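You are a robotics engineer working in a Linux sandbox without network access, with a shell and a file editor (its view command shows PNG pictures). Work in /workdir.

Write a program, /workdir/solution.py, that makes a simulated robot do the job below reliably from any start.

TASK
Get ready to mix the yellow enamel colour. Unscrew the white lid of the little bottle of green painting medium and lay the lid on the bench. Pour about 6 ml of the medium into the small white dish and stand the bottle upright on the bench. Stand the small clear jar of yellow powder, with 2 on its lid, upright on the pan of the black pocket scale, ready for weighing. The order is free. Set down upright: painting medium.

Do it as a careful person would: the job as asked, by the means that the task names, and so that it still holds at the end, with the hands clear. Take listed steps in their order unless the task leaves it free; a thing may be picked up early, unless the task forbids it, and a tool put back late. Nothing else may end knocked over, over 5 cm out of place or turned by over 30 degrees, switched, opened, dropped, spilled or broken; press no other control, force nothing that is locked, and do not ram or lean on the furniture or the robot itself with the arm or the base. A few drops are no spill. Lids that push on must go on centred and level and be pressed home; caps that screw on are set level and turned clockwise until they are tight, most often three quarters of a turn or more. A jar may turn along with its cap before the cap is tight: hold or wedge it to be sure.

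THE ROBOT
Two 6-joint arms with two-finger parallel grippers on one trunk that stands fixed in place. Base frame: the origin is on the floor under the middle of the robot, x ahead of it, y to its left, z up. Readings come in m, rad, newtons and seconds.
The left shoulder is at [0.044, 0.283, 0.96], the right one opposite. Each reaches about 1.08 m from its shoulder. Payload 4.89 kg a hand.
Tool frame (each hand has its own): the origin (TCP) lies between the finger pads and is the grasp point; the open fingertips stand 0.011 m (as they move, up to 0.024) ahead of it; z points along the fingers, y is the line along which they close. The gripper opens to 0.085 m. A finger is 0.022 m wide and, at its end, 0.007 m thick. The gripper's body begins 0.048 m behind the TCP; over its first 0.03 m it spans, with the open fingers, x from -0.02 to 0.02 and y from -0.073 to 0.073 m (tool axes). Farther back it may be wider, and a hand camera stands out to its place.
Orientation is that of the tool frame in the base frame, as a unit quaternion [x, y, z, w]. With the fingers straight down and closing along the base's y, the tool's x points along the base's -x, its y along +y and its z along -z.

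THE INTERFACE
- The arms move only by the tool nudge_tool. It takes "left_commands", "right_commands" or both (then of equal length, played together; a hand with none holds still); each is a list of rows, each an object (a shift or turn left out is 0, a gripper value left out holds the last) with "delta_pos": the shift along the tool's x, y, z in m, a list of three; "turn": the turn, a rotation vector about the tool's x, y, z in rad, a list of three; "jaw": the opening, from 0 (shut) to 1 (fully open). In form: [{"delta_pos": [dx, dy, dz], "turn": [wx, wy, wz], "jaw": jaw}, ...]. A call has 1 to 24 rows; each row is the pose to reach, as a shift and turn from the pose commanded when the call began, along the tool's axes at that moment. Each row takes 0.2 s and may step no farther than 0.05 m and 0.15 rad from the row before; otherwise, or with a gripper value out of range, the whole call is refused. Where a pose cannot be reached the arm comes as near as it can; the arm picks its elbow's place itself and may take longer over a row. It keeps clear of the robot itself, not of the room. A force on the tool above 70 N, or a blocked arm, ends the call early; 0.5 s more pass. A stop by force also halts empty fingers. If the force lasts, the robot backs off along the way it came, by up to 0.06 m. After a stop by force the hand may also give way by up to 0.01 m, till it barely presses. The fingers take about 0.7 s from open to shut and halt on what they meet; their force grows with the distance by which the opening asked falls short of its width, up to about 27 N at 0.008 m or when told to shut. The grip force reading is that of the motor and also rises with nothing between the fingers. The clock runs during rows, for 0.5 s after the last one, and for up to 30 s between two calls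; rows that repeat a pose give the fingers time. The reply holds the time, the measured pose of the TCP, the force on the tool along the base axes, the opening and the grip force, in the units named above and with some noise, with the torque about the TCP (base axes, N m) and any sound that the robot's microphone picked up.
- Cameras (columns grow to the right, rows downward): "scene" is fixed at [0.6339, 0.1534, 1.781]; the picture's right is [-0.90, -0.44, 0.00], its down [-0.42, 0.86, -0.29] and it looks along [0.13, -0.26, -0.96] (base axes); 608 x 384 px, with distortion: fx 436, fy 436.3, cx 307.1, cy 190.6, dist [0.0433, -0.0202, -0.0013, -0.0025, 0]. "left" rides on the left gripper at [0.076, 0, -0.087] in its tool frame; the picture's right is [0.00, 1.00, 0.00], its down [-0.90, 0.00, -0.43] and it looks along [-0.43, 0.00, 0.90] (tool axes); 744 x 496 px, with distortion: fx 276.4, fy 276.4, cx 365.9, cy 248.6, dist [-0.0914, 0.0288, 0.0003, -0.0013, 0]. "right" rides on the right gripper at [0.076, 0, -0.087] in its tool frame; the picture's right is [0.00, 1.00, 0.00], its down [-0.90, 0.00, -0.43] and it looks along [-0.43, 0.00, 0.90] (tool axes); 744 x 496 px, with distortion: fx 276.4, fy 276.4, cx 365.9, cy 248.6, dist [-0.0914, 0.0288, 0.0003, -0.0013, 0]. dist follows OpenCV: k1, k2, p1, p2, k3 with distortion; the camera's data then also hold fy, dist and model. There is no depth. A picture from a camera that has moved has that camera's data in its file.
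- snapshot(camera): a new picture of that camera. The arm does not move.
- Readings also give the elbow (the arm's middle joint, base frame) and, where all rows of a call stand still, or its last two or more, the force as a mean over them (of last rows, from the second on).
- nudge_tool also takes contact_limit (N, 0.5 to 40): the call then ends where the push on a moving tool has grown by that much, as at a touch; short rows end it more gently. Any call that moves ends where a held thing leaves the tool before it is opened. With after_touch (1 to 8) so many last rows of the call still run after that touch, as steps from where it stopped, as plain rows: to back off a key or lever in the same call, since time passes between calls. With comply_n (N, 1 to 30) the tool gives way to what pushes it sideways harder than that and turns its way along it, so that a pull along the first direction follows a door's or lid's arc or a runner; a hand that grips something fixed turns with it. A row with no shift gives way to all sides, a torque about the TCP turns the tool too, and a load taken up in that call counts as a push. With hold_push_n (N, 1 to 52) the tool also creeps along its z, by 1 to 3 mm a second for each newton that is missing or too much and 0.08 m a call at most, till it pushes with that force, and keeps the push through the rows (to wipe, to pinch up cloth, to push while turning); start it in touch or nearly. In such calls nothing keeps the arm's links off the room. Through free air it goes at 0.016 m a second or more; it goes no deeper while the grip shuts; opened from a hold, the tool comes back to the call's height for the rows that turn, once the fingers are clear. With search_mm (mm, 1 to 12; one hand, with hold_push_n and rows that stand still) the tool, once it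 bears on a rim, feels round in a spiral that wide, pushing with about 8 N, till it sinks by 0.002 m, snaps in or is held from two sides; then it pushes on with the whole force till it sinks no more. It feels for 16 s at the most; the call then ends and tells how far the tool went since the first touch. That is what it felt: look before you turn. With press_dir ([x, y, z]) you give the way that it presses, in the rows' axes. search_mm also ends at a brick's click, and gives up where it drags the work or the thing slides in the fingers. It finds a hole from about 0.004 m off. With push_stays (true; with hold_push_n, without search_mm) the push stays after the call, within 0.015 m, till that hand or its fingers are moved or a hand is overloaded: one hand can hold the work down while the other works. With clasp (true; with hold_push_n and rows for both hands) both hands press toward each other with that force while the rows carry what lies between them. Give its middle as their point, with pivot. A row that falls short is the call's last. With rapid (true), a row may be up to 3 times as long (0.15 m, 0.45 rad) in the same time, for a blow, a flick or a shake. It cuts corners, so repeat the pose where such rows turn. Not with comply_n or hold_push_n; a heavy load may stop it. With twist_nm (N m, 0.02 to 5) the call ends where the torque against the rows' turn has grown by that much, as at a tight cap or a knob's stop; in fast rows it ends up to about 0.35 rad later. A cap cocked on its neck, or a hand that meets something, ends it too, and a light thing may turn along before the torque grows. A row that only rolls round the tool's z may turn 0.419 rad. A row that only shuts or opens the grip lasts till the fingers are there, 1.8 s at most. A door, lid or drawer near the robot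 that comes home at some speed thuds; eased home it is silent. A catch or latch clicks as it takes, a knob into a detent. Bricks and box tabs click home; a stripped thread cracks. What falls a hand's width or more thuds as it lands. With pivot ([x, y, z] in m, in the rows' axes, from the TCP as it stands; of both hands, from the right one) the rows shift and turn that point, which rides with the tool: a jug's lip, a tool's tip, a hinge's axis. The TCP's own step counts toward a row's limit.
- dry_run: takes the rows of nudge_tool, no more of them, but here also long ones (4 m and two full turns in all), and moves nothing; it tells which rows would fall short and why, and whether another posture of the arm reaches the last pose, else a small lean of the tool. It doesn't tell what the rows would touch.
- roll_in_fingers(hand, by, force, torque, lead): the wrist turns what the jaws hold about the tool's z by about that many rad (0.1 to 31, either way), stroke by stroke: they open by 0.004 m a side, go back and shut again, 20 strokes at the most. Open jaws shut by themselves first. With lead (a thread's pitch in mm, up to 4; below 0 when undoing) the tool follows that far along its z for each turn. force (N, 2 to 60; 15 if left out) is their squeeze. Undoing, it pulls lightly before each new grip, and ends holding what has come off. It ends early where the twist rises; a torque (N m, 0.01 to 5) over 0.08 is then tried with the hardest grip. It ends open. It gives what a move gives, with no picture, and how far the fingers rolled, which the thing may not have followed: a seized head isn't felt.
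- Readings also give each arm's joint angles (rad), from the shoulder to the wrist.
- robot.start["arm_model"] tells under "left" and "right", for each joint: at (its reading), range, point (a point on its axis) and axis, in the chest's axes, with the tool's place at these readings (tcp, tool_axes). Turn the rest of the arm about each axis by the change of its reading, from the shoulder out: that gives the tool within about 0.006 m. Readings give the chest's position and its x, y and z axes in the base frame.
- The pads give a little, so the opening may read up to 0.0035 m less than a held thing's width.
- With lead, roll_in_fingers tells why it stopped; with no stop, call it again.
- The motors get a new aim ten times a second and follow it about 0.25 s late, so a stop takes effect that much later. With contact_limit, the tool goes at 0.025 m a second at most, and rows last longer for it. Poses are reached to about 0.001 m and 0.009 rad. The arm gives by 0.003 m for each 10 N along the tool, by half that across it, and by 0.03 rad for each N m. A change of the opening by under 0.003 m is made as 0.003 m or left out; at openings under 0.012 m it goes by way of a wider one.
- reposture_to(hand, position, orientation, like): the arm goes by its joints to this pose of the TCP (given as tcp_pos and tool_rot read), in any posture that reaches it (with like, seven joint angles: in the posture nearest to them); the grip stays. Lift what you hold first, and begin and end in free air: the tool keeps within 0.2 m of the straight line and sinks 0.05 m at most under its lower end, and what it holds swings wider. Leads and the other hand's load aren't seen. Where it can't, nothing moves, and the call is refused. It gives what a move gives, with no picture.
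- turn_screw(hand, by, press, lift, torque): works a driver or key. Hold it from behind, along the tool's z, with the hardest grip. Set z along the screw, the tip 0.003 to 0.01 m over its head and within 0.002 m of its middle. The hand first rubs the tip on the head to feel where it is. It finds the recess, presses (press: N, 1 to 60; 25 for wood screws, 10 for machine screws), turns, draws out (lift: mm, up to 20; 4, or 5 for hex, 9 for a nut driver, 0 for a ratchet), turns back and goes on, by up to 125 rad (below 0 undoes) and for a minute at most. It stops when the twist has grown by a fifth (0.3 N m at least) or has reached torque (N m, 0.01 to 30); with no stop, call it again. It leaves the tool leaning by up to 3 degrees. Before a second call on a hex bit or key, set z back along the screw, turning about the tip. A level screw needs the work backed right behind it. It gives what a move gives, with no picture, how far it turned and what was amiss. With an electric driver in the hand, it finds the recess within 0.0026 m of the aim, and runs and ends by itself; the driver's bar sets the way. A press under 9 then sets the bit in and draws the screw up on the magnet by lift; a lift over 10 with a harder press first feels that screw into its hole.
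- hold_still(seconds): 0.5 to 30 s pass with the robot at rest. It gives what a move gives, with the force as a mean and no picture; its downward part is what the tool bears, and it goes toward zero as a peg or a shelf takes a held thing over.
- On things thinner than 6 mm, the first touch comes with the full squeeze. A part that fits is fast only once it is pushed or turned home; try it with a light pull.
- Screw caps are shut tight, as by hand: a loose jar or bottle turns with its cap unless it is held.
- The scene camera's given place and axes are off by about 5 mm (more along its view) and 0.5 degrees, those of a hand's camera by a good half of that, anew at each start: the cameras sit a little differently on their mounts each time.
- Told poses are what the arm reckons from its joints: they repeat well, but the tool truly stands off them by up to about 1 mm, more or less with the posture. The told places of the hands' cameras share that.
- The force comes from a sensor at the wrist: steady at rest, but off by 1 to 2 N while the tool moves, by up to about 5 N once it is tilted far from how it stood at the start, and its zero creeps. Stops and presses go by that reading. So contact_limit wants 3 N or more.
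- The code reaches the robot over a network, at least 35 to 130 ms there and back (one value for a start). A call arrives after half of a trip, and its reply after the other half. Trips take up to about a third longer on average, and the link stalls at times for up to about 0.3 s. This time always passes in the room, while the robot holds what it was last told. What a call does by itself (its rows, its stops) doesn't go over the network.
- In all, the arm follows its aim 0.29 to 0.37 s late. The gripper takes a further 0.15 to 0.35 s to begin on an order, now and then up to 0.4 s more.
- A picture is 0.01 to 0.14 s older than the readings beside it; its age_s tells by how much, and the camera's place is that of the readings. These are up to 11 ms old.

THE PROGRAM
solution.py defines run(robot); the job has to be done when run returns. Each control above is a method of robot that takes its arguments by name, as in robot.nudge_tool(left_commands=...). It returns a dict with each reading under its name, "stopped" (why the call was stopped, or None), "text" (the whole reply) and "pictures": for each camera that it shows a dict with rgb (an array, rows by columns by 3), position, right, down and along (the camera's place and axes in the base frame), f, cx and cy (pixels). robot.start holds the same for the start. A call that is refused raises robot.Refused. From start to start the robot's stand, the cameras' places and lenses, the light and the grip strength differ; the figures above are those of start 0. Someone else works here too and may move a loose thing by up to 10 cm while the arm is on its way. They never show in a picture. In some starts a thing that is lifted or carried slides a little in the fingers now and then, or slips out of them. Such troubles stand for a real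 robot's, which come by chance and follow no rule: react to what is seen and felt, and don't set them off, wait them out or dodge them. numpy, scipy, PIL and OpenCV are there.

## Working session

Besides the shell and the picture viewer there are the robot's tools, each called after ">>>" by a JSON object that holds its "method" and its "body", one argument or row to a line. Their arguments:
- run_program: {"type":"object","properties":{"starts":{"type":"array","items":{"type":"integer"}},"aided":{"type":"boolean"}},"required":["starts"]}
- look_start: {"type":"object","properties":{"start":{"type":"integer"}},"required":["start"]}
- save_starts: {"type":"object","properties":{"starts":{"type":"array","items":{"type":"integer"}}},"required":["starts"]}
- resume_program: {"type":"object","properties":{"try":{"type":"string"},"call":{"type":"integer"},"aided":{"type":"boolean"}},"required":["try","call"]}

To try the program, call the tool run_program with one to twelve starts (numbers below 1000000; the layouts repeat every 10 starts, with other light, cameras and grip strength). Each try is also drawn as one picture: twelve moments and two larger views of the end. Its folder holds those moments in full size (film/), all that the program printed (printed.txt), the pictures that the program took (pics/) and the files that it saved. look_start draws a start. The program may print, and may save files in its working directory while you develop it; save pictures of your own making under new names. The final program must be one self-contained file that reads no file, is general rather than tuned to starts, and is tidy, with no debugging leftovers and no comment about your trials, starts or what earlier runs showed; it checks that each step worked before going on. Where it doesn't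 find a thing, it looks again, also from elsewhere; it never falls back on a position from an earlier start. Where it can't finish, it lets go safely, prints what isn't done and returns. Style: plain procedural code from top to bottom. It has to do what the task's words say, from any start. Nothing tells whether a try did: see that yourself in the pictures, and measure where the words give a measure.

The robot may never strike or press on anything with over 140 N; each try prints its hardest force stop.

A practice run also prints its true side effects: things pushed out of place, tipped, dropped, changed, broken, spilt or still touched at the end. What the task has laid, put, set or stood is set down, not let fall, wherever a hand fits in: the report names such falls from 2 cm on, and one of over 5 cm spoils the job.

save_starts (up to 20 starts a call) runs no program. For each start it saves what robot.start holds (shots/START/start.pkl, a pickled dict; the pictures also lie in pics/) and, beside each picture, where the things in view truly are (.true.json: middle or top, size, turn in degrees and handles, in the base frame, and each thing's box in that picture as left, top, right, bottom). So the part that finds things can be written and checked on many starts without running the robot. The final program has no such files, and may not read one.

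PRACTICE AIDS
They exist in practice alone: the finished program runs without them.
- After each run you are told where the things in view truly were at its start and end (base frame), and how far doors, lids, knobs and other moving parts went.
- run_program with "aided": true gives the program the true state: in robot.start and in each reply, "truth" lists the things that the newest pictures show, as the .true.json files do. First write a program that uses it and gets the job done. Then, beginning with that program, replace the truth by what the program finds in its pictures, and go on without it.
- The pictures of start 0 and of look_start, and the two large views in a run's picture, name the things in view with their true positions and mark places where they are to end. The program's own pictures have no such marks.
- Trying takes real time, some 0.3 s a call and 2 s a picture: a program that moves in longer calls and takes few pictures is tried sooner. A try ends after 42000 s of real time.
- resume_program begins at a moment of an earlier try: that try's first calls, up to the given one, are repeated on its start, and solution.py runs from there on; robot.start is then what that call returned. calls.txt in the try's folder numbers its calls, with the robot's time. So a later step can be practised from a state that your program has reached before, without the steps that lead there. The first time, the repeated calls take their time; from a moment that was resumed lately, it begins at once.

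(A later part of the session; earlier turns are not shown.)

>>> {"method": "run_program", "body": {
  "starts": [34,35,36,37,38,39,40,41,42,43,44,45]
}}

```text
start 34: the program ran to its end; ended at 367 s after 186 calls; force stops 0; side effects: none; picture: runs/032_start34/film.png
truly, at the start (base frame, m): painting medium bottle middle [0.65, 0.03, 0.825], turned -90.0 degrees; white mixing dish middle [0.75, -0.11, 0.81], turned -90.0 degrees; work bench top [0.83, 0.2, 0.8], turned -90.0 degrees; yellow powder jar middle [0.731, 0.167, 0.809], turned -90.0 degrees; scale pan top [0.635, -0.33, 0.819], turned -90.0 degrees; mixing spatula middle [0.568, 0.097, 0.804], turned -92.0 degrees; sky blue paint pot lid middle [0.615, -0.172, 0.827], turned -90.0 degrees; pocket scale middle [0.655, -0.33, 0.809], turned -90.0 degrees; scale tare key middle [0.701, -0.298, 0.815], slid to -0.0 (shut 0.0, open 0.002); powder spoon middle [0.6, 0.101, 0.803], turned -86.0 degrees; scale power key middle [0.701, -0.362, 0.815], slid to -0.0 (shut 0.0, open 0.002); sky blue paint pot middle [0.615, -0.172, 0.815], turned -90.0 degrees; jar lid middle [0.731, 0.167, 0.815], turned -90.0 degrees; leaf green paint pot lid middle [0.615, -0.116, 0.827], turned -90.0 degrees; timer start key middle [0.658, -0.446, 0.819], slid to -0.0 (shut 0.0, open 0.002); blue mixing dish middle [0.725, -0.175, 0.81], turned -90.0 degrees
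truly, at the end (base frame, m): painting medium bottle middle [0.65, 0.032, 0.825], turned -86.0 degrees; white mixing dish middle [0.75, -0.11, 0.81], turned -90.0 degrees; work bench top [0.83, 0.2, 0.8], turned -90.0 degrees; yellow powder jar middle [0.633, -0.33, 0.828], turned -98.0 degrees; scale pan top [0.635, -0.33, 0.819], turned -90.0 degrees; distilled water bottle lid middle [0.595, -0.59, 0.93], turned -90.0 degrees; jar lid middle [0.633, -0.33, 0.834], turned -98.0 degrees; distilled water bottle middle [0.595, -0.59, 0.867], turned -90.0 degrees; timer dial middle [0.646, -0.481, 0.827], turned to 0.0 degrees (shut 0.0, open 300.0); firing timer middle [0.63, -0.47, 0.81], turned -90.0 degrees; timer start key middle [0.658, -0.446, 0.819], slid to -0.0 (shut 0.0, open 0.002); pocket scale middle [0.655, -0.33, 0.809], turned -90.0 degrees; scale power key middle [0.701, -0.362, 0.815], slid to -0.0 (shut 0.0, open 0.002); sky blue paint pot lid middle [0.615, -0.172, 0.827], turned -90.0 degrees; scale tare key middle [0.701, -0.298, 0.815], slid to -0.0 (shut 0.0, open 0.002); clear flux jar lid middle [0.74, 0.515, 0.839], turned -90.0 degrees
truly, parts that move: scale tare key slides from 0 (shut) to 2 (open) mm: -0 at the start, -0 to -0 on the way, -0 at the end; scale power key slides from 0 (shut) to 2 (open) mm: -0 at the start, -0 to -0 on the way, -0 at the end; timer start key slides from 0 (shut) to 2 (open) mm: -0 at the start, -0 to -0 on the way, -0 at the end; timer dial turns from 0 (shut) to 300 (open) degrees: 0 at the start, 0 to 0 on the way, 0 at the end

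start 35: the program ran to its end; ended at 432 s after 211 calls; force stops 0; side effects: none; picture: runs/032_start35/film.png
truly, at the start (base frame, m): painting medium bottle middle [0.7, 0.08, 0.825], turned -90.0 degrees; white mixing dish middle [0.8, -0.06, 0.81], turned -90.0 degrees; work bench top [0.88, 0.25, 0.8], turned -90.0 degrees; yellow powder jar middle [0.781, 0.217, 0.809], turned -90.0 degrees; scale pan top [0.685, -0.28, 0.819], turned -90.0 degrees; sky blue paint pot lid middle [0.665, -0.122, 0.827], turned -90.0 degrees; leaf green paint pot lid middle [0.665, -0.066, 0.827], turned -90.0 degrees; sky blue paint pot middle [0.665, -0.122, 0.815], turned -90.0 degrees; red paint pot lid middle [0.665, -0.01, 0.827], turned -90.0 degrees; leaf green paint pot middle [0.665, -0.066, 0.815], turned -90.0 degrees; red paint pot middle [0.665, -0.01, 0.815], turned -90.0 degrees; mixing spatula middle [0.618, 0.148, 0.804], turned -92.0 degrees; powder spoon middle [0.65, 0.151, 0.803], turned -86.0 degrees; painting medium bottle lid middle [0.7, 0.08, 0.846], turned -90.0 degrees; pocket scale middle [0.705, -0.28, 0.809], turned -90.0 degrees; scale tare key middle [0.751, -0.248, 0.815], slid to -0.0 (shut 0.0, open 0.002)
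truly, at the end (base frame, m): painting medium bottle middle [0.7, 0.081, 0.825], turned -89.0 degrees; white mixing dish middle [0.8, -0.06, 0.81], turned -90.0 degrees; work bench top [0.88, 0.25, 0.8], turned -90.0 degrees; yellow powder jar middle [0.681, -0.28, 0.828], turned -75.0 degrees; scale pan top [0.685, -0.28, 0.819], turned -90.0 degrees; distilled water bottle lid middle [0.645, -0.54, 0.93], turned -90.0 degrees; distilled water bottle middle [0.645, -0.54, 0.867], turned -90.0 degrees; timer dial middle [0.696, -0.431, 0.827], turned to 0.0 degrees (shut 0.0, open 300.0); jar lid middle [0.681, -0.28, 0.834], turned -75.0 degrees; firing timer middle [0.68, -0.42, 0.81], turned -90.0 degrees; timer start key middle [0.708, -0.396, 0.819], slid to -0.0 (shut 0.0, open 0.002); pocket scale middle [0.705, -0.28, 0.809], turned -90.0 degrees; mixing spatula middle [0.618, 0.148, 0.804], turned -92.0 degrees; powder spoon middle [0.65, 0.151, 0.803], turned -86.0 degrees; scale power key middle [0.751, -0.312, 0.815], slid to -0.0 (shut 0.0, open 0.002); sponge middle [0.75, -0.53, 0.816]
truly, parts that move: scale tare key slides from 0 (shut) to 2 (open) mm: -0 at the start, -0 to -0 on the way, -0 at the end; scale power key slides from 0 (shut) to 2 (open) mm: -0 at the start, -0 to -0 on the way, -0 at the end; timer start key slides from 0 (shut) to 2 (open) mm: -0 at the start, -0 to -0 on the way, -0 at the end; timer dial turns from 0 (shut) to 300 (open) degrees: 0 at the start, 0 to 0 on the way, 0 at the end

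start 36: the program ran to its end; ended at 428 s after 213 calls; force stops 0; side effects: none; picture: runs/032_start36/film.png
truly, at the start (base frame, m): painting medium bottle middle [0.75, 0.03, 0.825], turned -90.0 degrees; white mixing dish middle [0.85, -0.11, 0.81], turned -90.0 degrees; work bench top [0.93, 0.2, 0.8], turned -90.0 degrees; yellow powder jar middle [0.831, 0.167, 0.809], turned -90.0 degrees; scale pan top [0.735, -0.33, 0.819], turned -90.0 degrees; sky blue paint pot lid middle [0.715, -0.172, 0.827], turned -90.0 degrees; sky blue paint pot middle [0.715, -0.172, 0.815], turned -90.0 degrees; leaf green paint pot lid middle [0.715, -0.116, 0.827], turned -90.0 degrees; leaf green paint pot middle [0.715, -0.116, 0.815], turned -90.0 degrees; pocket scale middle [0.755, -0.33, 0.809], turned -90.0 degrees; red paint pot lid middle [0.715, -0.06, 0.827], turned -90.0 degrees; scale tare key middle [0.801, -0.298, 0.815], slid to -0.0 (shut 0.0, open 0.002); red paint pot middle [0.715, -0.06, 0.815], turned -90.0 degrees; scale power key middle [0.801, -0.362, 0.815], slid to -0.0 (shut 0.0, open 0.002); blue mixing dish middle [0.825, -0.175, 0.81], turned -90.0 degrees; timer start key middle [0.758, -0.446, 0.819], slid to -0.0 (shut 0.0, open 0.002)
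truly, at the end (base frame, m): painting medium bottle middle [0.749, 0.031, 0.825], turned -89.0 degrees; white mixing dish middle [0.85, -0.11, 0.81], turned -90.0 degrees; work bench top [0.93, 0.2, 0.8], turned -90.0 degrees; yellow powder jar middle [0.73, -0.331, 0.828], turned -85.0 degrees; scale pan top [0.735, -0.33, 0.819], turned -90.0 degrees; distilled water bottle lid middle [0.695, -0.59, 0.93], turned -90.0 degrees; jar lid middle [0.73, -0.331, 0.834], turned -85.0 degrees; distilled water bottle middle [0.695, -0.59, 0.867], turned -90.0 degrees; firing timer middle [0.73, -0.47, 0.81], turned -90.0 degrees; timer dial middle [0.746, -0.481, 0.827], turned to 0.0 degrees (shut 0.0, open 300.0); timer start key middle [0.758, -0.446, 0.819], slid to -0.0 (shut 0.0, open 0.002); pocket scale middle [0.755, -0.33, 0.809], turned -90.0 degrees; sky blue paint pot lid middle [0.715, -0.172, 0.827], turned -90.0 degrees; scale power key middle [0.801, -0.362, 0.815], slid to -0.0 (shut 0.0, open 0.002); sky blue paint pot middle [0.715, -0.172, 0.815], turned -90.0 degrees
truly, parts that move: scale tare key slides from 0 (shut) to 2 (open) mm: -0 at the start, -0 to -0 on the way, -0 at the end; scale power key slides from 0 (shut) to 2 (open) mm: -0 at the start, -0 to -0 on the way, -0 at the end; timer start key slides from 0 (shut) to 2 (open) mm: -0 at the start, -0 to -0 on the way, -0 at the end; timer dial turns from 0 (shut) to 300 (open) degrees: 0 at the start, 0 to 0 on the way, 0 at the end

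start 37: the program ran to its end; ended at 360 s after 185 calls; force stops 0; side effects: none; picture: runs/032_start37/film.png
truly, at the start (base frame, m): painting medium bottle middle [0.65, 0.03, 0.825], turned -90.0 degrees; white mixing dish middle [0.75, -0.11, 0.81], turned -90.0 degrees; work bench top [0.83, 0.2, 0.8], turned -90.0 degrees; yellow powder jar middle [0.731, 0.167, 0.809], turned -90.0 degrees; scale pan top [0.635, -0.33, 0.819], turned -90.0 degrees; jar lid middle [0.731, 0.167, 0.815], turned -90.0 degrees; powder spoon middle [0.6, 0.101, 0.803], turned -86.0 degrees; jar lid middle [0.811, 0.212, 0.815], turned -90.0 degrees; mixing spatula middle [0.568, 0.097, 0.804], turned -92.0 degrees; jar lid middle [0.809, 0.174, 0.815], turned -90.0 degrees; cobalt blue powder jar middle [0.811, 0.212, 0.809], turned -90.0 degrees; fine brush middle [0.785, 0.386, 0.803], turned -63.0 degrees; jar lid middle [0.731, 0.09, 0.815], turned -90.0 degrees; painting medium bottle lid middle [0.65, 0.03, 0.846], turned -90.0 degrees; purple powder jar middle [0.809, 0.174, 0.809], turned -90.0 degrees; jar lid middle [0.805, 0.136, 0.815], turned -90.0 degrees
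truly, at the end (base frame, m): painting medium bottle middle [0.648, 0.029, 0.825], turned -90.0 degrees; white mixing dish middle [0.75, -0.11, 0.81], turned -90.0 degrees; work bench top [0.83, 0.2, 0.8], turned -90.0 degrees; yellow powder jar middle [0.631, -0.33, 0.828], turned -90.0 degrees; scale pan top [0.635, -0.33, 0.819], turned -90.0 degrees; distilled water bottle lid middle [0.595, -0.59, 0.93], turned -90.0 degrees; jar lid middle [0.631, -0.33, 0.834], turned -90.0 degrees; distilled water bottle middle [0.595, -0.59, 0.867], turned -90.0 degrees; timer dial middle [0.646, -0.481, 0.827], turned to 0.0 degrees (shut 0.0, open 300.0); firing timer middle [0.63, -0.47, 0.81], turned -90.0 degrees; timer start key middle [0.658, -0.446, 0.819], slid to -0.0 (shut 0.0, open 0.002); pocket scale middle [0.655, -0.33, 0.809], turned -90.0 degrees; scale power key middle [0.701, -0.362, 0.815], slid to -0.0 (shut 0.0, open 0.002); sky blue paint pot lid middle [0.615, -0.172, 0.827], turned -90.0 degrees; scale tare key middle [0.701, -0.298, 0.815], slid to -0.0 (shut 0.0, open 0.002); clear flux jar lid middle [0.74, 0.515, 0.839], turned -90.0 degrees
truly, parts that move: scale tare key slides from 0 (shut) to 2 (open) mm: -0 at the start, -0 to -0 on the way, -0 at the end; scale power key slides from 0 (shut) to 2 (open) mm: -0 at the start, -0 to -0 on the way, -0 at the end; timer start key slides from 0 (shut) to 2 (open) mm: -0 at the start, -0 to -0 on the way, -0 at the end; timer dial turns from 0 (shut) to 300 (open) degrees: 0 at the start, 0 to 0 on the way, 0 at the end

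start 38: the program ran to its end; ended at 427 s after 212 calls; force stops 0; side effects: none; picture: runs/032_start38/film.png
truly, at the start (base frame, m): painting medium bottle middle [0.7, 0.08, 0.825], turned -90.0 degrees; white mixing dish middle [0.8, -0.06, 0.81], turned -90.0 degrees; work bench top [0.88, 0.25, 0.8], turned -90.0 degrees; yellow powder jar middle [0.781, 0.217, 0.809], turned -90.0 degrees; scale pan top [0.685, -0.28, 0.819], turned -90.0 degrees; jar lid middle [0.781, 0.217, 0.815], turned -90.0 degrees; powder spoon middle [0.65, 0.151, 0.803], turned -86.0 degrees; mixing spatula middle [0.618, 0.148, 0.804], turned -92.0 degrees; jar lid middle [0.861, 0.262, 0.815], turned -90.0 degrees; fine brush middle [0.835, 0.436, 0.803], turned -63.0 degrees; jar lid middle [0.859, 0.224, 0.815], turned -90.0 degrees; cobalt blue powder jar middle [0.861, 0.262, 0.809], turned -90.0 degrees; sky blue paint pot lid middle [0.665, -0.122, 0.827], turned -90.0 degrees; jar lid middle [0.781, 0.14, 0.815], turned -90.0 degrees; painting medium bottle lid middle [0.7, 0.08, 0.846], turned -90.0 degrees; purple powder jar middle [0.859, 0.224, 0.809], turned -90.0 degrees
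truly, at the end (base frame, m): painting medium bottle middle [0.699, 0.08, 0.825], turned -90.0 degrees; white mixing dish middle [0.8, -0.06, 0.81], turned -90.0 degrees; work bench top [0.88, 0.25, 0.8], turned -90.0 degrees; yellow powder jar middle [0.681, -0.28, 0.828], turned -90.0 degrees; scale pan top [0.685, -0.28, 0.819], turned -90.0 degrees; distilled water bottle lid middle [0.645, -0.54, 0.93], turned -90.0 degrees; distilled water bottle middle [0.645, -0.54, 0.867], turned -90.0 degrees; timer dial middle [0.696, -0.431, 0.827], turned to 0.0 degrees (shut 0.0, open 300.0); jar lid middle [0.681, -0.28, 0.834], turned -90.0 degrees; firing timer middle [0.68, -0.42, 0.81], turned -90.0 degrees; timer start key middle [0.708, -0.396, 0.819], slid to -0.0 (shut 0.0, open 0.002); pocket scale middle [0.705, -0.28, 0.809], turned -90.0 degrees; mixing spatula middle [0.618, 0.148, 0.804], turned -92.0 degrees; powder spoon middle [0.65, 0.151, 0.803], turned -86.0 degrees; scale power key middle [0.751, -0.312, 0.815], slid to -0.0 (shut 0.0, open 0.002); sponge middle [0.75, -0.53, 0.816]
truly, parts that move: scale tare key slides from 0 (shut) to 2 (open) mm: -0 at the start, -0 to -0 on the way, -0 at the end; scale power key slides from 0 (shut) to 2 (open) mm: -0 at the start, -0 to -0 on the way, -0 at the end; timer start key slides from 0 (shut) to 2 (open) mm: -0 at the start, -0 to -0 on the way, -0 at the end; timer dial turns from 0 (shut) to 300 (open) degrees: 0 at the start, 0 to 0 on the way, 0 at the end

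start 39: the program ran to its end; ended at 422 s after 213 calls; force stops 0; side effects: none; picture: runs/032_start39/film.png
truly, at the start (base frame, m): painting medium bottle middle [0.75, 0.03, 0.825], turned -90.0 degrees; white mixing dish middle [0.85, -0.11, 0.81], turned -90.0 degrees; work bench top [0.93, 0.2, 0.8], turned -90.0 degrees; yellow powder jar middle [0.831, 0.167, 0.809], turned -90.0 degrees; scale pan top [0.735, -0.33, 0.819], turned -90.0 degrees; sky blue paint pot lid middle [0.715, -0.172, 0.827], turned -90.0 degrees; mixing spatula middle [0.668, 0.097, 0.804], turned -92.0 degrees; sky blue paint pot middle [0.715, -0.172, 0.815], turned -90.0 degrees; leaf green paint pot lid middle [0.715, -0.116, 0.827], turned -90.0 degrees; pocket scale middle [0.755, -0.33, 0.809], turned -90.0 degrees; powder spoon middle [0.7, 0.101, 0.803], turned -86.0 degrees; leaf green paint pot middle [0.715, -0.116, 0.815], turned -90.0 degrees; distilled water bottle lid middle [0.695, -0.59, 0.93], turned -90.0 degrees; scale tare key middle [0.801, -0.298, 0.815], slid to -0.0 (shut 0.0, open 0.002); timer start key middle [0.758, -0.446, 0.819], slid to -0.0 (shut 0.0, open 0.002); scale power key middle [0.801, -0.362, 0.815], slid to -0.0 (shut 0.0, open 0.002)
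truly, at the end (base frame, m): painting medium bottle middle [0.749, 0.029, 0.825], turned -89.0 degrees; white mixing dish middle [0.85, -0.11, 0.81], turned -90.0 degrees; work bench top [0.93, 0.2, 0.8], turned -90.0 degrees; yellow powder jar middle [0.731, -0.33, 0.828], turned -90.0 degrees; scale pan top [0.735, -0.33, 0.819], turned -90.0 degrees; distilled water bottle lid middle [0.695, -0.59, 0.93], turned -90.0 degrees; jar lid middle [0.731, -0.33, 0.834], turned -90.0 degrees; distilled water bottle middle [0.695, -0.59, 0.867], turned -90.0 degrees; firing timer middle [0.73, -0.47, 0.81], turned -90.0 degrees; timer dial middle [0.746, -0.481, 0.827], turned to 0.0 degrees (shut 0.0, open 300.0); timer start key middle [0.758, -0.446, 0.819], slid to -0.0 (shut 0.0, open 0.002); pocket scale middle [0.755, -0.33, 0.809], turned -90.0 degrees; sky blue paint pot lid middle [0.715, -0.172, 0.827], turned -90.0 degrees; scale power key middle [0.801, -0.362, 0.815], slid to -0.0 (shut 0.0, open 0.002); sky blue paint pot middle [0.715, -0.172, 0.815], turned -90.0 degrees
truly, parts that move: scale tare key slides from 0 (shut) to 2 (open) mm: -0 at the start, -0 to -0 on the way, -0 at the end; timer start key slides from 0 (shut) to 2 (open) mm: -0 at the start, -0 to -0 on the way, -0 at the end; scale power key slides from 0 (shut) to 2 (open) mm: -0 at the start, -0 to -0 on the way, -0 at the end; timer dial turns from 0 (shut) to 300 (open) degrees: 0 at the start, 0 to 0 on the way, 0 at the end

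start 40: the program ran to its end; ended at 426 s after 214 calls; force stops 0; side effects: none; picture: runs/032_start40/film.png
truly, at the start (base frame, m): painting medium bottle middle [0.75, 0.03, 0.825], turned -90.0 degrees; white mixing dish middle [0.85, -0.11, 0.81], turned -90.0 degrees; work bench top [0.93, 0.2, 0.8], turned -90.0 degrees; yellow powder jar middle [0.831, 0.167, 0.809], turned -90.0 degrees; scale pan top [0.735, -0.33, 0.819], turned -90.0 degrees; mixing spatula middle [0.668, 0.097, 0.804], turned -92.0 degrees; powder spoon middle [0.7, 0.101, 0.803], turned -86.0 degrees; painting medium bottle lid middle [0.75, 0.03, 0.846], turned -90.0 degrees; jar lid middle [0.831, 0.167, 0.815], turned -90.0 degrees; jar lid middle [0.831, 0.09, 0.815], turned -90.0 degrees; red powder jar middle [0.831, 0.09, 0.809], turned -90.0 degrees; jar lid middle [0.841, 0.052, 0.815], turned -90.0 degrees; jar lid middle [0.869, 0.084, 0.815], turned -90.0 degrees; red paint pot lid middle [0.715, -0.06, 0.827], turned -90.0 degrees; jar lid middle [0.911, 0.212, 0.815], turned -90.0 degrees; jar lid middle [0.828, 0.016, 0.815], turned -90.0 degrees
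truly, at the end (base frame, m): painting medium bottle middle [0.751, 0.031, 0.825], turned -86.0 degrees; white mixing dish middle [0.85, -0.11, 0.81], turned -90.0 degrees; work bench top [0.93, 0.2, 0.8], turned -90.0 degrees; yellow powder jar middle [0.732, -0.33, 0.828], turned -97.0 degrees; scale pan top [0.735, -0.33, 0.819], turned -90.0 degrees; distilled water bottle lid middle [0.695, -0.59, 0.93], turned -90.0 degrees; jar lid middle [0.732, -0.33, 0.834], turned -97.0 degrees; distilled water bottle middle [0.695, -0.59, 0.867], turned -90.0 degrees; firing timer middle [0.73, -0.47, 0.81], turned -90.0 degrees; timer dial middle [0.746, -0.481, 0.827], turned to 0.0 degrees (shut 0.0, open 300.0); timer start key middle [0.758, -0.446, 0.819], slid to -0.0 (shut 0.0, open 0.002); pocket scale middle [0.755, -0.33, 0.809], turned -90.0 degrees; sky blue paint pot lid middle [0.715, -0.172, 0.827], turned -90.0 degrees; scale power key middle [0.801, -0.362, 0.815], slid to -0.0 (shut 0.0, open 0.002); sky blue paint pot middle [0.715, -0.172, 0.815], turned -90.0 degrees
truly, parts that move: scale tare key slides from 0 (shut) to 2 (open) mm: -0 at the start, -0 to -0 on the way, -0 at the end; scale power key slides from 0 (shut) to 2 (open) mm: -0 at the start, -0 to -0 on the way, -0 at the end; timer start key slides from 0 (shut) to 2 (open) mm: -0 at the start, -0 to -0 on the way, -0 at the end; timer dial turns from 0 (shut) to 300 (open) degrees: 0 at the start, 0 to 0 on the way, 0 at the end

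start 41: the program ran to its end; ended at 369 s after 185 calls; force stops 0; side effects: none; picture: runs/032_start41/film.png
truly, at the start (base frame, m): painting medium bottle middle [0.65, 0.03, 0.825], turned -90.0 degrees; white mixing dish middle [0.75, -0.11, 0.81], turned -90.0 degrees; work bench top [0.83, 0.2, 0.8], turned -90.0 degrees; yellow powder jar middle [0.731, 0.167, 0.809], turned -90.0 degrees; scale pan top [0.635, -0.33, 0.819], turned -90.0 degrees; pocket scale middle [0.655, -0.33, 0.809], turned -90.0 degrees; scale tare key middle [0.701, -0.298, 0.815], slid to -0.0 (shut 0.0, open 0.002); scale power key middle [0.701, -0.362, 0.815], slid to -0.0 (shut 0.0, open 0.002); sky blue paint pot lid middle [0.615, -0.172, 0.827], turned -90.0 degrees; timer start key middle [0.658, -0.446, 0.819], slid to -0.0 (shut 0.0, open 0.002); sky blue paint pot middle [0.615, -0.172, 0.815], turned -90.0 degrees; timer dial middle [0.646, -0.481, 0.827], turned to 0.0 degrees (shut 0.0, open 300.0); firing timer middle [0.63, -0.47, 0.81], turned -90.0 degrees; distilled water bottle lid middle [0.595, -0.59, 0.93], turned -90.0 degrees; leaf green paint pot lid middle [0.615, -0.116, 0.827], turned -90.0 degrees; blue mixing dish middle [0.725, -0.175, 0.81], turned -90.0 degrees
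truly, at the end (base frame, m): painting medium bottle middle [0.651, 0.029, 0.825], turned -90.0 degrees; white mixing dish middle [0.75, -0.11, 0.81], turned -90.0 degrees; work bench top [0.83, 0.2, 0.8], turned -90.0 degrees; yellow powder jar middle [0.629, -0.33, 0.828], turned -84.0 degrees; scale pan top [0.635, -0.33, 0.819], turned -90.0 degrees; distilled water bottle lid middle [0.595, -0.59, 0.93], turned -90.0 degrees; jar lid middle [0.629, -0.33, 0.834], turned -84.0 degrees; distilled water bottle middle [0.595, -0.59, 0.867], turned -90.0 degrees; timer dial middle [0.646, -0.481, 0.827], turned to 0.0 degrees (shut 0.0, open 300.0); firing timer middle [0.63, -0.47, 0.81], turned -90.0 degrees; timer start key middle [0.658, -0.446, 0.819], slid to -0.0 (shut 0.0, open 0.002); pocket scale middle [0.655, -0.33, 0.809], turned -90.0 degrees; scale power key middle [0.701, -0.362, 0.815], slid to -0.0 (shut 0.0, open 0.002); sky blue paint pot lid middle [0.615, -0.172, 0.827], turned -90.0 degrees; scale tare key middle [0.701, -0.298, 0.815], slid to -0.0 (shut 0.0, open 0.002); clear flux jar lid middle [0.74, 0.515, 0.839], turned -90.0 degrees
truly, parts that move: scale tare key slides from 0 (shut) to 2 (open) mm: -0 at the start, -0 to -0 on the way, -0 at the end; scale power key slides from 0 (shut) to 2 (open) mm: -0 at the start, -0 to -0 on the way, -0 at the end; timer start key slides from 0 (shut) to 2 (open) mm: -0 at the start, -0 to -0 on the way, -0 at the end; timer dial turns from 0 (shut) to 300 (open) degrees: 0 at the start, 0 to 0 on the way, 0 at the end

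start 42: the program ran to its end; ended at 437 s after 211 calls; force stops 0; side effects: none; picture: runs/032_start42/film.png
truly, at the start (base frame, m): painting medium bottle middle [0.7, 0.08, 0.825], turned -90.0 degrees; white mixing dish middle [0.8, -0.06, 0.81], turned -90.0 degrees; work bench top [0.88, 0.25, 0.8], turned -90.0 degrees; yellow powder jar middle [0.781, 0.217, 0.809], turned -90.0 degrees; scale pan top [0.685, -0.28, 0.819], turned -90.0 degrees; mixing spatula middle [0.618, 0.147, 0.804], turned -92.0 degrees; powder spoon middle [0.65, 0.151, 0.803], turned -86.0 degrees; sky blue paint pot lid middle [0.665, -0.122, 0.827], turned -90.0 degrees; pocket scale middle [0.705, -0.28, 0.809], turned -90.0 degrees; sky blue paint pot middle [0.665, -0.122, 0.815], turned -90.0 degrees; leaf green paint pot lid middle [0.665, -0.066, 0.827], turned -90.0 degrees; scale tare key middle [0.751, -0.248, 0.815], slid to -0.0 (shut 0.0, open 0.002); distilled water bottle lid middle [0.645, -0.54, 0.93], turned -90.0 degrees; painting medium bottle lid middle [0.7, 0.08, 0.846], turned -90.0 degrees; jar lid middle [0.781, 0.217, 0.815], turned -90.0 degrees; scale power key middle [0.751, -0.312, 0.815], slid to -0.0 (shut 0.0, open 0.002)
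truly, at the end (base frame, m): painting medium bottle middle [0.7, 0.08, 0.825], turned -89.0 degrees; white mixing dish middle [0.8, -0.06, 0.81], turned -90.0 degrees; work bench top [0.88, 0.25, 0.8], turned -90.0 degrees; yellow powder jar middle [0.68, -0.28, 0.828], turned -91.0 degrees; scale pan top [0.685, -0.28, 0.819], turned -90.0 degrees; distilled water bottle lid middle [0.645, -0.54, 0.93], turned -90.0 degrees; distilled water bottle middle [0.645, -0.54, 0.867], turned -90.0 degrees; timer dial middle [0.696, -0.431, 0.827], turned to 0.0 degrees (shut 0.0, open 300.0); jar lid middle [0.68, -0.28, 0.834], turned -91.0 degrees; firing timer middle [0.68, -0.42, 0.81], turned -90.0 degrees; timer start key middle [0.708, -0.396, 0.819], slid to -0.0 (shut 0.0, open 0.002); pocket scale middle [0.705, -0.28, 0.809], turned -90.0 degrees; mixing spatula middle [0.618, 0.147, 0.804], turned -92.0 degrees; powder spoon middle [0.65, 0.151, 0.803], turned -86.0 degrees; scale power key middle [0.751, -0.312, 0.815], slid to -0.0 (shut 0.0, open 0.002); sponge middle [0.75, -0.53, 0.816]
truly, parts that move: scale tare key slides from 0 (shut) to 2 (open) mm: -0 at the start, -0 to -0 on the way, -0 at the end; scale power key slides from 0 (shut) to 2 (open) mm: -0 at the start, -0 to -0 on the way, -0 at the end; timer start key slides from 0 (shut) to 2 (open) mm: -0 at the start, -0 to -0 on the way, -0 at the end; timer dial turns from 0 (shut) to 300 (open) degrees: 0 at the start, 0 to 0 on the way, 0 at the end

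start 43: the program ran to its end; ended at 431 s after 213 calls; force stops 0; side effects: none; picture: runs/032_start43/film.png
truly, at the start (base frame, m): painting medium bottle middle [0.75, 0.03, 0.825], turned -90.0 degrees; white mixing dish middle [0.85, -0.11, 0.81], turned -90.0 degrees; work bench top [0.93, 0.2, 0.8], turned -90.0 degrees; yellow powder jar middle [0.831, 0.167, 0.809], turned -90.0 degrees; scale pan top [0.735, -0.33, 0.819], turned -90.0 degrees; sky blue paint pot lid middle [0.715, -0.172, 0.827], turned -90.0 degrees; leaf green paint pot lid middle [0.715, -0.116, 0.827], turned -90.0 degrees; sky blue paint pot middle [0.715, -0.172, 0.815], turned -90.0 degrees; leaf green paint pot middle [0.715, -0.116, 0.815], turned -90.0 degrees; red paint pot lid middle [0.715, -0.06, 0.827], turned -90.0 degrees; red paint pot middle [0.715, -0.06, 0.815], turned -90.0 degrees; pocket scale middle [0.755, -0.33, 0.809], turned -90.0 degrees; mixing spatula middle [0.668, 0.097, 0.804], turned -92.0 degrees; powder spoon middle [0.7, 0.101, 0.803], turned -86.0 degrees; scale tare key middle [0.801, -0.298, 0.815], slid to -0.0 (shut 0.0, open 0.002); scale power key middle [0.801, -0.362, 0.815], slid to -0.0 (shut 0.0, open 0.002)
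truly, at the end (base frame, m): painting medium bottle middle [0.749, 0.03, 0.825], turned -89.0 degrees; white mixing dish middle [0.85, -0.11, 0.81], turned -90.0 degrees; work bench top [0.93, 0.2, 0.8], turned -90.0 degrees; yellow powder jar middle [0.733, -0.33, 0.828], turned -99.0 degrees; scale pan top [0.735, -0.33, 0.819], turned -90.0 degrees; distilled water bottle lid middle [0.695, -0.59, 0.93], turned -90.0 degrees; jar lid middle [0.733, -0.33, 0.834], turned -99.0 degrees; distilled water bottle middle [0.695, -0.59, 0.867], turned -90.0 degrees; firing timer middle [0.73, -0.47, 0.81], turned -90.0 degrees; timer dial middle [0.746, -0.481, 0.827], turned to 0.0 degrees (shut 0.0, open 300.0); timer start key middle [0.758, -0.446, 0.819], slid to -0.0 (shut 0.0, open 0.002); pocket scale middle [0.755, -0.33, 0.809], turned -90.0 degrees; sky blue paint pot lid middle [0.715, -0.172, 0.827], turned -90.0 degrees; scale power key middle [0.801, -0.362, 0.815], slid to -0.0 (shut 0.0, open 0.002); sky blue paint pot middle [0.715, -0.172, 0.815], turned -90.0 degrees
truly, parts that move: scale tare key slides from 0 (shut) to 2 (open) mm: -0 at the start, -0 to -0 on the way, -0 at the end; scale power key slides from 0 (shut) to 2 (open) mm: -0 at the start, -0 to -0 on the way, -0 at the end; timer start key slides from 0 (shut) to 2 (open) mm: -0 at the start, -0 to -0 on the way, -0 at the end; timer dial turns from 0 (shut) to 300 (open) degrees: 0 at the start, 0 to 0 on the way, 0 at the end

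start 44: the program ran to its end; ended at 384 s after 185 calls; force stops 0; side effects: none; picture: runs/032_start44/film.png
truly, at the start (base frame, m): painting medium bottle middle [0.65, 0.03, 0.825], turned -90.0 degrees; white mixing dish middle [0.75, -0.11, 0.81], turned -90.0 degrees; work bench top [0.83, 0.2, 0.8], turned -90.0 degrees; yellow powder jar middle [0.731, 0.167, 0.809], turned -90.0 degrees; scale pan top [0.635, -0.33, 0.819], turned -90.0 degrees; sky blue paint pot lid middle [0.615, -0.172, 0.827], turned -90.0 degrees; jar lid middle [0.731, 0.167, 0.815], turned -90.0 degrees; leaf green paint pot lid middle [0.615, -0.116, 0.827], turned -90.0 degrees; sky blue paint pot middle [0.615, -0.172, 0.815], turned -90.0 degrees; powder spoon middle [0.6, 0.101, 0.803], turned -86.0 degrees; mixing spatula middle [0.568, 0.097, 0.804], turned -92.0 degrees; fine brush middle [0.785, 0.386, 0.803], turned -63.0 degrees; leaf green paint pot middle [0.615, -0.116, 0.815], turned -90.0 degrees; jar lid middle [0.811, 0.212, 0.815], turned -90.0 degrees; red paint pot lid middle [0.615, -0.06, 0.827], turned -90.0 degrees; cobalt blue powder jar middle [0.811, 0.212, 0.809], turned -90.0 degrees
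truly, at the end (base frame, m): painting medium bottle middle [0.649, 0.03, 0.825], turned -89.0 degrees; white mixing dish middle [0.75, -0.11, 0.81], turned -90.0 degrees; work bench top [0.83, 0.2, 0.8], turned -90.0 degrees; yellow powder jar middle [0.631, -0.33, 0.828], turned -90.0 degrees; scale pan top [0.635, -0.33, 0.819], turned -90.0 degrees; distilled water bottle lid middle [0.595, -0.59, 0.93], turned -90.0 degrees; jar lid middle [0.631, -0.33, 0.834], turned -90.0 degrees; distilled water bottle middle [0.595, -0.59, 0.867], turned -90.0 degrees; timer dial middle [0.646, -0.481, 0.827], turned to 0.0 degrees (shut 0.0, open 300.0); firing timer middle [0.63, -0.47, 0.81], turned -90.0 degrees; timer start key middle [0.658, -0.446, 0.819], slid to -0.0 (shut 0.0, open 0.002); pocket scale middle [0.655, -0.33, 0.809], turned -90.0 degrees; scale power key middle [0.701, -0.362, 0.815], slid to -0.0 (shut 0.0, open 0.002); sky blue paint pot lid middle [0.615, -0.172, 0.827], turned -90.0 degrees; scale tare key middle [0.701, -0.298, 0.815], slid to -0.0 (shut 0.0, open 0.002); sky blue paint pot middle [0.615, -0.172, 0.815], turned -90.0 degrees
truly, parts that move: scale tare key slides from 0 (shut) to 2 (open) mm: -0 at the start, -0 to -0 on the way, -0 at the end; scale power key slides from 0 (shut) to 2 (open) mm: -0 at the start, -0 to -0 on the way, -0 at the end; timer start key slides from 0 (shut) to 2 (open) mm: -0 at the start, -0 to -0 on the way, -0 at the end; timer dial turns from 0 (shut) to 300 (open) degrees: 0 at the start, 0 to 0 on the way, 0 at the end

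start 45: the program ran to its end; ended at 487 s after 248 calls; force stops 0; side effects: none; picture: runs/032_start45/film.png
truly, at the start (base frame, m): painting medium bottle middle [0.7, 0.08, 0.825], turned -90.0 degrees; white mixing dish middle [0.8, -0.06, 0.81], turned -90.0 degrees; work bench top [0.88, 0.25, 0.8], turned -90.0 degrees; yellow powder jar middle [0.781, 0.217, 0.809], turned -90.0 degrees; scale pan top [0.685, -0.28, 0.819], turned -90.0 degrees; mixing spatula middle [0.618, 0.147, 0.804], turned -92.0 degrees; powder spoon middle [0.65, 0.151, 0.803], turned -86.0 degrees; painting medium bottle lid middle [0.7, 0.08, 0.846], turned -90.0 degrees; sky blue paint pot lid middle [0.665, -0.122, 0.827], turned -90.0 degrees; jar lid middle [0.781, 0.217, 0.815], turned -90.0 degrees; sky blue paint pot middle [0.665, -0.122, 0.815], turned -90.0 degrees; leaf green paint pot lid middle [0.665, -0.066, 0.827], turned -90.0 degrees; pocket scale middle [0.705, -0.28, 0.809], turned -90.0 degrees; jar lid middle [0.781, 0.14, 0.815], turned -90.0 degrees; leaf green paint pot middle [0.665, -0.066, 0.815], turned -90.0 degrees; red powder jar middle [0.781, 0.14, 0.809], turned -90.0 degrees
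truly, at the end (base frame, m): painting medium bottle middle [0.701, 0.08, 0.825], turned -84.0 degrees; white mixing dish middle [0.8, -0.06, 0.81], turned -90.0 degrees; work bench top [0.88, 0.25, 0.8], turned -90.0 degrees; yellow powder jar middle [0.685, -0.28, 0.828], turned -94.0 degrees; scale pan top [0.685, -0.28, 0.819], turned -90.0 degrees; distilled water bottle lid middle [0.645, -0.54, 0.93], turned -90.0 degrees; distilled water bottle middle [0.645, -0.54, 0.867], turned -90.0 degrees; timer dial middle [0.696, -0.431, 0.827], turned to 0.0 degrees (shut 0.0, open 300.0); firing timer middle [0.68, -0.42, 0.81], turned -90.0 degrees; jar lid middle [0.685, -0.28, 0.834], turned -94.0 degrees; timer start key middle [0.708, -0.396, 0.819], slid to -0.0 (shut 0.0, open 0.002); pocket scale middle [0.705, -0.28, 0.809], turned -90.0 degrees; mixing spatula middle [0.618, 0.147, 0.804], turned -92.0 degrees; powder spoon middle [0.65, 0.151, 0.803], turned -86.0 degrees; scale power key middle [0.751, -0.312, 0.815], slid to -0.0 (shut 0.0, open 0.002); sponge middle [0.75, -0.53, 0.816]
truly, parts that move: scale tare key slides from 0 (shut) to 2 (open) mm: -0 at the start, -0 to -0 on the way, -0 at the end; scale power key slides from 0 (shut) to 2 (open) mm: -0 at the start, -0 to -0 on the way, -0 at the end; timer start key slides from 0 (shut) to 2 (open) mm: -0 at the start, -0 to -0 on the way, -0 at the end; timer dial turns from 0 (shut) to 300 (open) degrees: 0 at the start, 0 to 0 on the way, 0 at the end
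```

```bash
cd /workdir; for r in runs/032_*; do echo "$r printed: [$(cat $r/printed.txt 2>/dev/null)] pics $(ls $r/pics/*.png | wc -l) $(cmp $r/solution.py solution.py && echo same)"; done; ls runs/032_start45 runs/032_start45/film; ls runs/032_start45/pics/*.png | xargs -n1 basename | tr '\n' ' '; echo; ls runs/032_start42/pics/*.png | xargs -n1 basename | tr '\n' ' '; echo; cat $(ls runs/032_start45/pics/*.json | tail -1); echo; sed -n '100,250p' runs/032_start45/calls.txt | cut -c1-130
```

```text
runs/032_start34 printed: [] pics 40 same
runs/032_start35 printed: [] pics 46 same
runs/032_start36 printed: [] pics 46 same
runs/032_start37 printed: [] pics 40 same
runs/032_start38 printed: [] pics 46 same
runs/032_start39 printed: [] pics 46 same
runs/032_start40 printed: [] pics 46 same
runs/032_start41 printed: [] pics 40 same
runs/032_start42 printed: [] pics 46 same
runs/032_start43 printed: [] pics 46 same
runs/032_start44 printed: [] pics 40 same
runs/032_start45 printed: [] pics 55 same
runs/032_start45:
calls.txt
film
film.png
pics
printed.txt
solution.py

runs/032_start45/film:
00_0s.png
01_23s.png
02_43s.png
03_93s.png
04_122s.png
05_146s.png
06_182s.png
07_217s.png
08_273s.png
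09_338s.png
10_398s.png
11_487s.png
000_left.png 000_right.png 000_scene.png 005_right.png 008_right.png 012_right.png 016_right.png 020_right.png 023_right.png 029_left.png 032_left.png 036_left.png 040_left.png 044_left.png 047_left.png 053_right.png 057_right.png 062_left.png 065_left.png 070_left.png 075_left.png 088_right.png 092_right.png 095_right.png 100_left.png 105_right.png 110_right.png 117_right.png 124_right.png 127_right.png 130_right.png 135_left.png 140_left.png 144_left.png 198_right.png 204_right.png 208_left.png 213_left.png 219_left.png 221_left.png 228_left.png 232_right.png 235_right.png 239_right.png 242_right.png 246_left.png 251_left.png 257_left.png 260_left.png 265_left.png 272_left.png 277_right.png 280_right.png 283_right.png 286_right.png 
000_left.png 000_right.png 000_scene.png 005_right.png 008_right.png 012_right.png 016_right.png 020_right.png 023_right.png 029_left.png 032_left.png 036_left.png 040_left.png 044_left.png 047_left.png 053_right.png 057_right.png 062_left.png 065_left.png 070_left.png 075_left.png 088_right.png 092_right.png 097_left.png 100_left.png 105_right.png 109_right.png 117_right.png 123_right.png 127_right.png 130_right.png 135_left.png 139_left.png 144_left.png 197_right.png 202_right.png 207_left.png 211_left.png 218_left.png 221_left.png 225_left.png 232_left.png 236_right.png 239_right.png 243_right.png 246_right.png 
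{"position": [0.7572, -0.0219, 1.0121], "right": [0.6413, 0.7673, -0.001], "down": [0.6927, -0.5783, 0.4309], "along": [0.3301, -0.277, -0.9024], "f": 276.4, "cx": 365.9, "cy": 248.6, "fy": 276.4, "dist": [-0.0914, 0.0288, 0.0003, -0.0013, 0], "model": "radial", "age_s": 0.046}
100 205.8 s snapshot
101 207.8 s nudge_tool
102 208.9 s hold_still
103 208.9 s snapshot
104 211.7 s nudge_tool
105 212.8 s hold_still
106 212.9 s snapshot
107 217.1 s nudge_tool
108 220.8 s nudge_tool
109 221.8 s hold_still
110 221.9 s snapshot
111 225.7 s nudge_tool
112 229.4 s nudge_tool
113 230.6 s hold_still
114 230.6 s snapshot
115 232.1 s nudge_tool
116 237.4 s nudge_tool
117 238.4 s hold_still
118 238.5 s snapshot
119 239.5 s nudge_tool
120 242.0 s nudge_tool
121 243.9 s nudge_tool
122 245.3 s nudge_tool
123 249.3 s nudge_tool
124 250.6 s nudge_tool
125 252.3 s nudge_tool
126 254.4 s nudge_tool
127 256.9 s nudge_tool
128 259.1 s nudge_tool
129 261.6 s nudge_tool
130 262.8 s nudge_tool
131 265.3 s nudge_tool
132 266.6 s nudge_tool
133 269.1 s nudge_tool
134 270.4 s nudge_tool
135 272.9 s nudge_tool
136 274.2 s nudge_tool
137 276.7 s nudge_tool
138 277.9 s nudge_tool
139 280.4 s nudge_tool
140 281.7 s nudge_tool
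141 284.2 s nudge_tool
142 285.5 s nudge_tool
143 288.0 s nudge_tool
144 290.3 s nudge_tool
145 291.4 s nudge_tool
146 292.3 s nudge_tool
147 294.8 s nudge_tool
148 296.2 s nudge_tool
149 298.7 s nudge_tool
150 301.0 s nudge_tool
151 302.3 s nudge_tool
152 303.1 s nudge_tool
153 305.6 s nudge_tool
154 307.1 s nudge_tool
155 309.6 s nudge_tool
156 313.3 s nudge_tool
157 314.2 s nudge_tool
158 315.3 s nudge_tool
159 320.9 s nudge_tool
160 321.8 s nudge_tool
161 325.5 s nudge_tool
162 326.8 s nudge_tool
163 328.5 s nudge_tool
164 330.6 s nudge_tool
165 331.7 s hold_still
166 331.7 s snapshot
167 333.1 s nudge_tool
168 335.5 s nudge_tool
169 337.2 s nudge_tool
170 338.3 s hold_still
171 338.3 s snapshot
172 342.6 s nudge_tool
173 347.9 s nudge_tool
174 348.9 s hold_still
175 349.0 s snapshot
176 350.0 s nudge_tool
177 355.3 s nudge_tool
178 356.4 s hold_still
179 356.4 s snapshot
180 357.5 s nudge_tool
181 359.9 s nudge_tool
182 362.1 s nudge_tool
183 367.4 s nudge_tool
184 368.5 s hold_still
185 368.6 s snapshot
186 369.8 s hold_still
187 369.8 s snapshot
188 374.1 s nudge_tool
189 377.7 s nudge_tool
190 379.0 s nudge_tool
191 380.5 s nudge_tool
192 381.5 s hold_still
193 381.6 s snapshot
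194 386.2 s nudge_tool
195 390.4 s nudge_tool
196 391.5 s hold_still
197 391.5 s snapshot
198 392.9 s nudge_tool
199 394.0 s hold_still
200 394.1 s snapshot
201 397.3 s nudge_tool
202 398.3 s hold_still
203 398.4 s snapshot
204 403.4 s nudge_tool
205 404.5 s hold_still
206 404.6 s snapshot
207 408.8 s nudge_tool
208 413.4 s nudge_tool
209 414.4 s hold_still
210 414.5 s snapshot
211 415.5 s nudge_tool
212 420.8 s nudge_tool
213 421.8 s hold_still
214 421.9 s snapshot
215 422.9 s nudge_tool
216 425.4 s nudge_tool
217 426.9 s nudge_tool
218 432.4 s nudge_tool
219 433.4 s hold_still
220 433.5 s snapshot
221 436.3 s nudge_tool
222 437.4 s hold_still
223 437.4 s snapshot
224 440.7 s nudge_tool
225 443.6 s nudge_tool
226 444.7 s hold_still
227 444.7 s snapshot
228 449.6 s nudge_tool
229 452.9 s nudge_tool
230 454.2 s nudge_tool
231 456.3 s nudge_tool
232 458.0 s nudge_tool
233 459.1 s hold_still
234 459.1 s snapshot
235 464.0 s nudge_tool
236 468.1 s nudge_tool
237 469.1 s hold_still
238 469.2 s snapshot
239 470.6 s nudge_tool
240 471.6 s hold_still
241 471.7 s snapshot
242 474.9 s nudge_tool
243 476.0 s hold_still
244 476.1 s snapshot
245 481.1 s nudge_tool
246 482.2 s hold_still
247 482.2 s snapshot
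248 486.5 s nudge_tool
```

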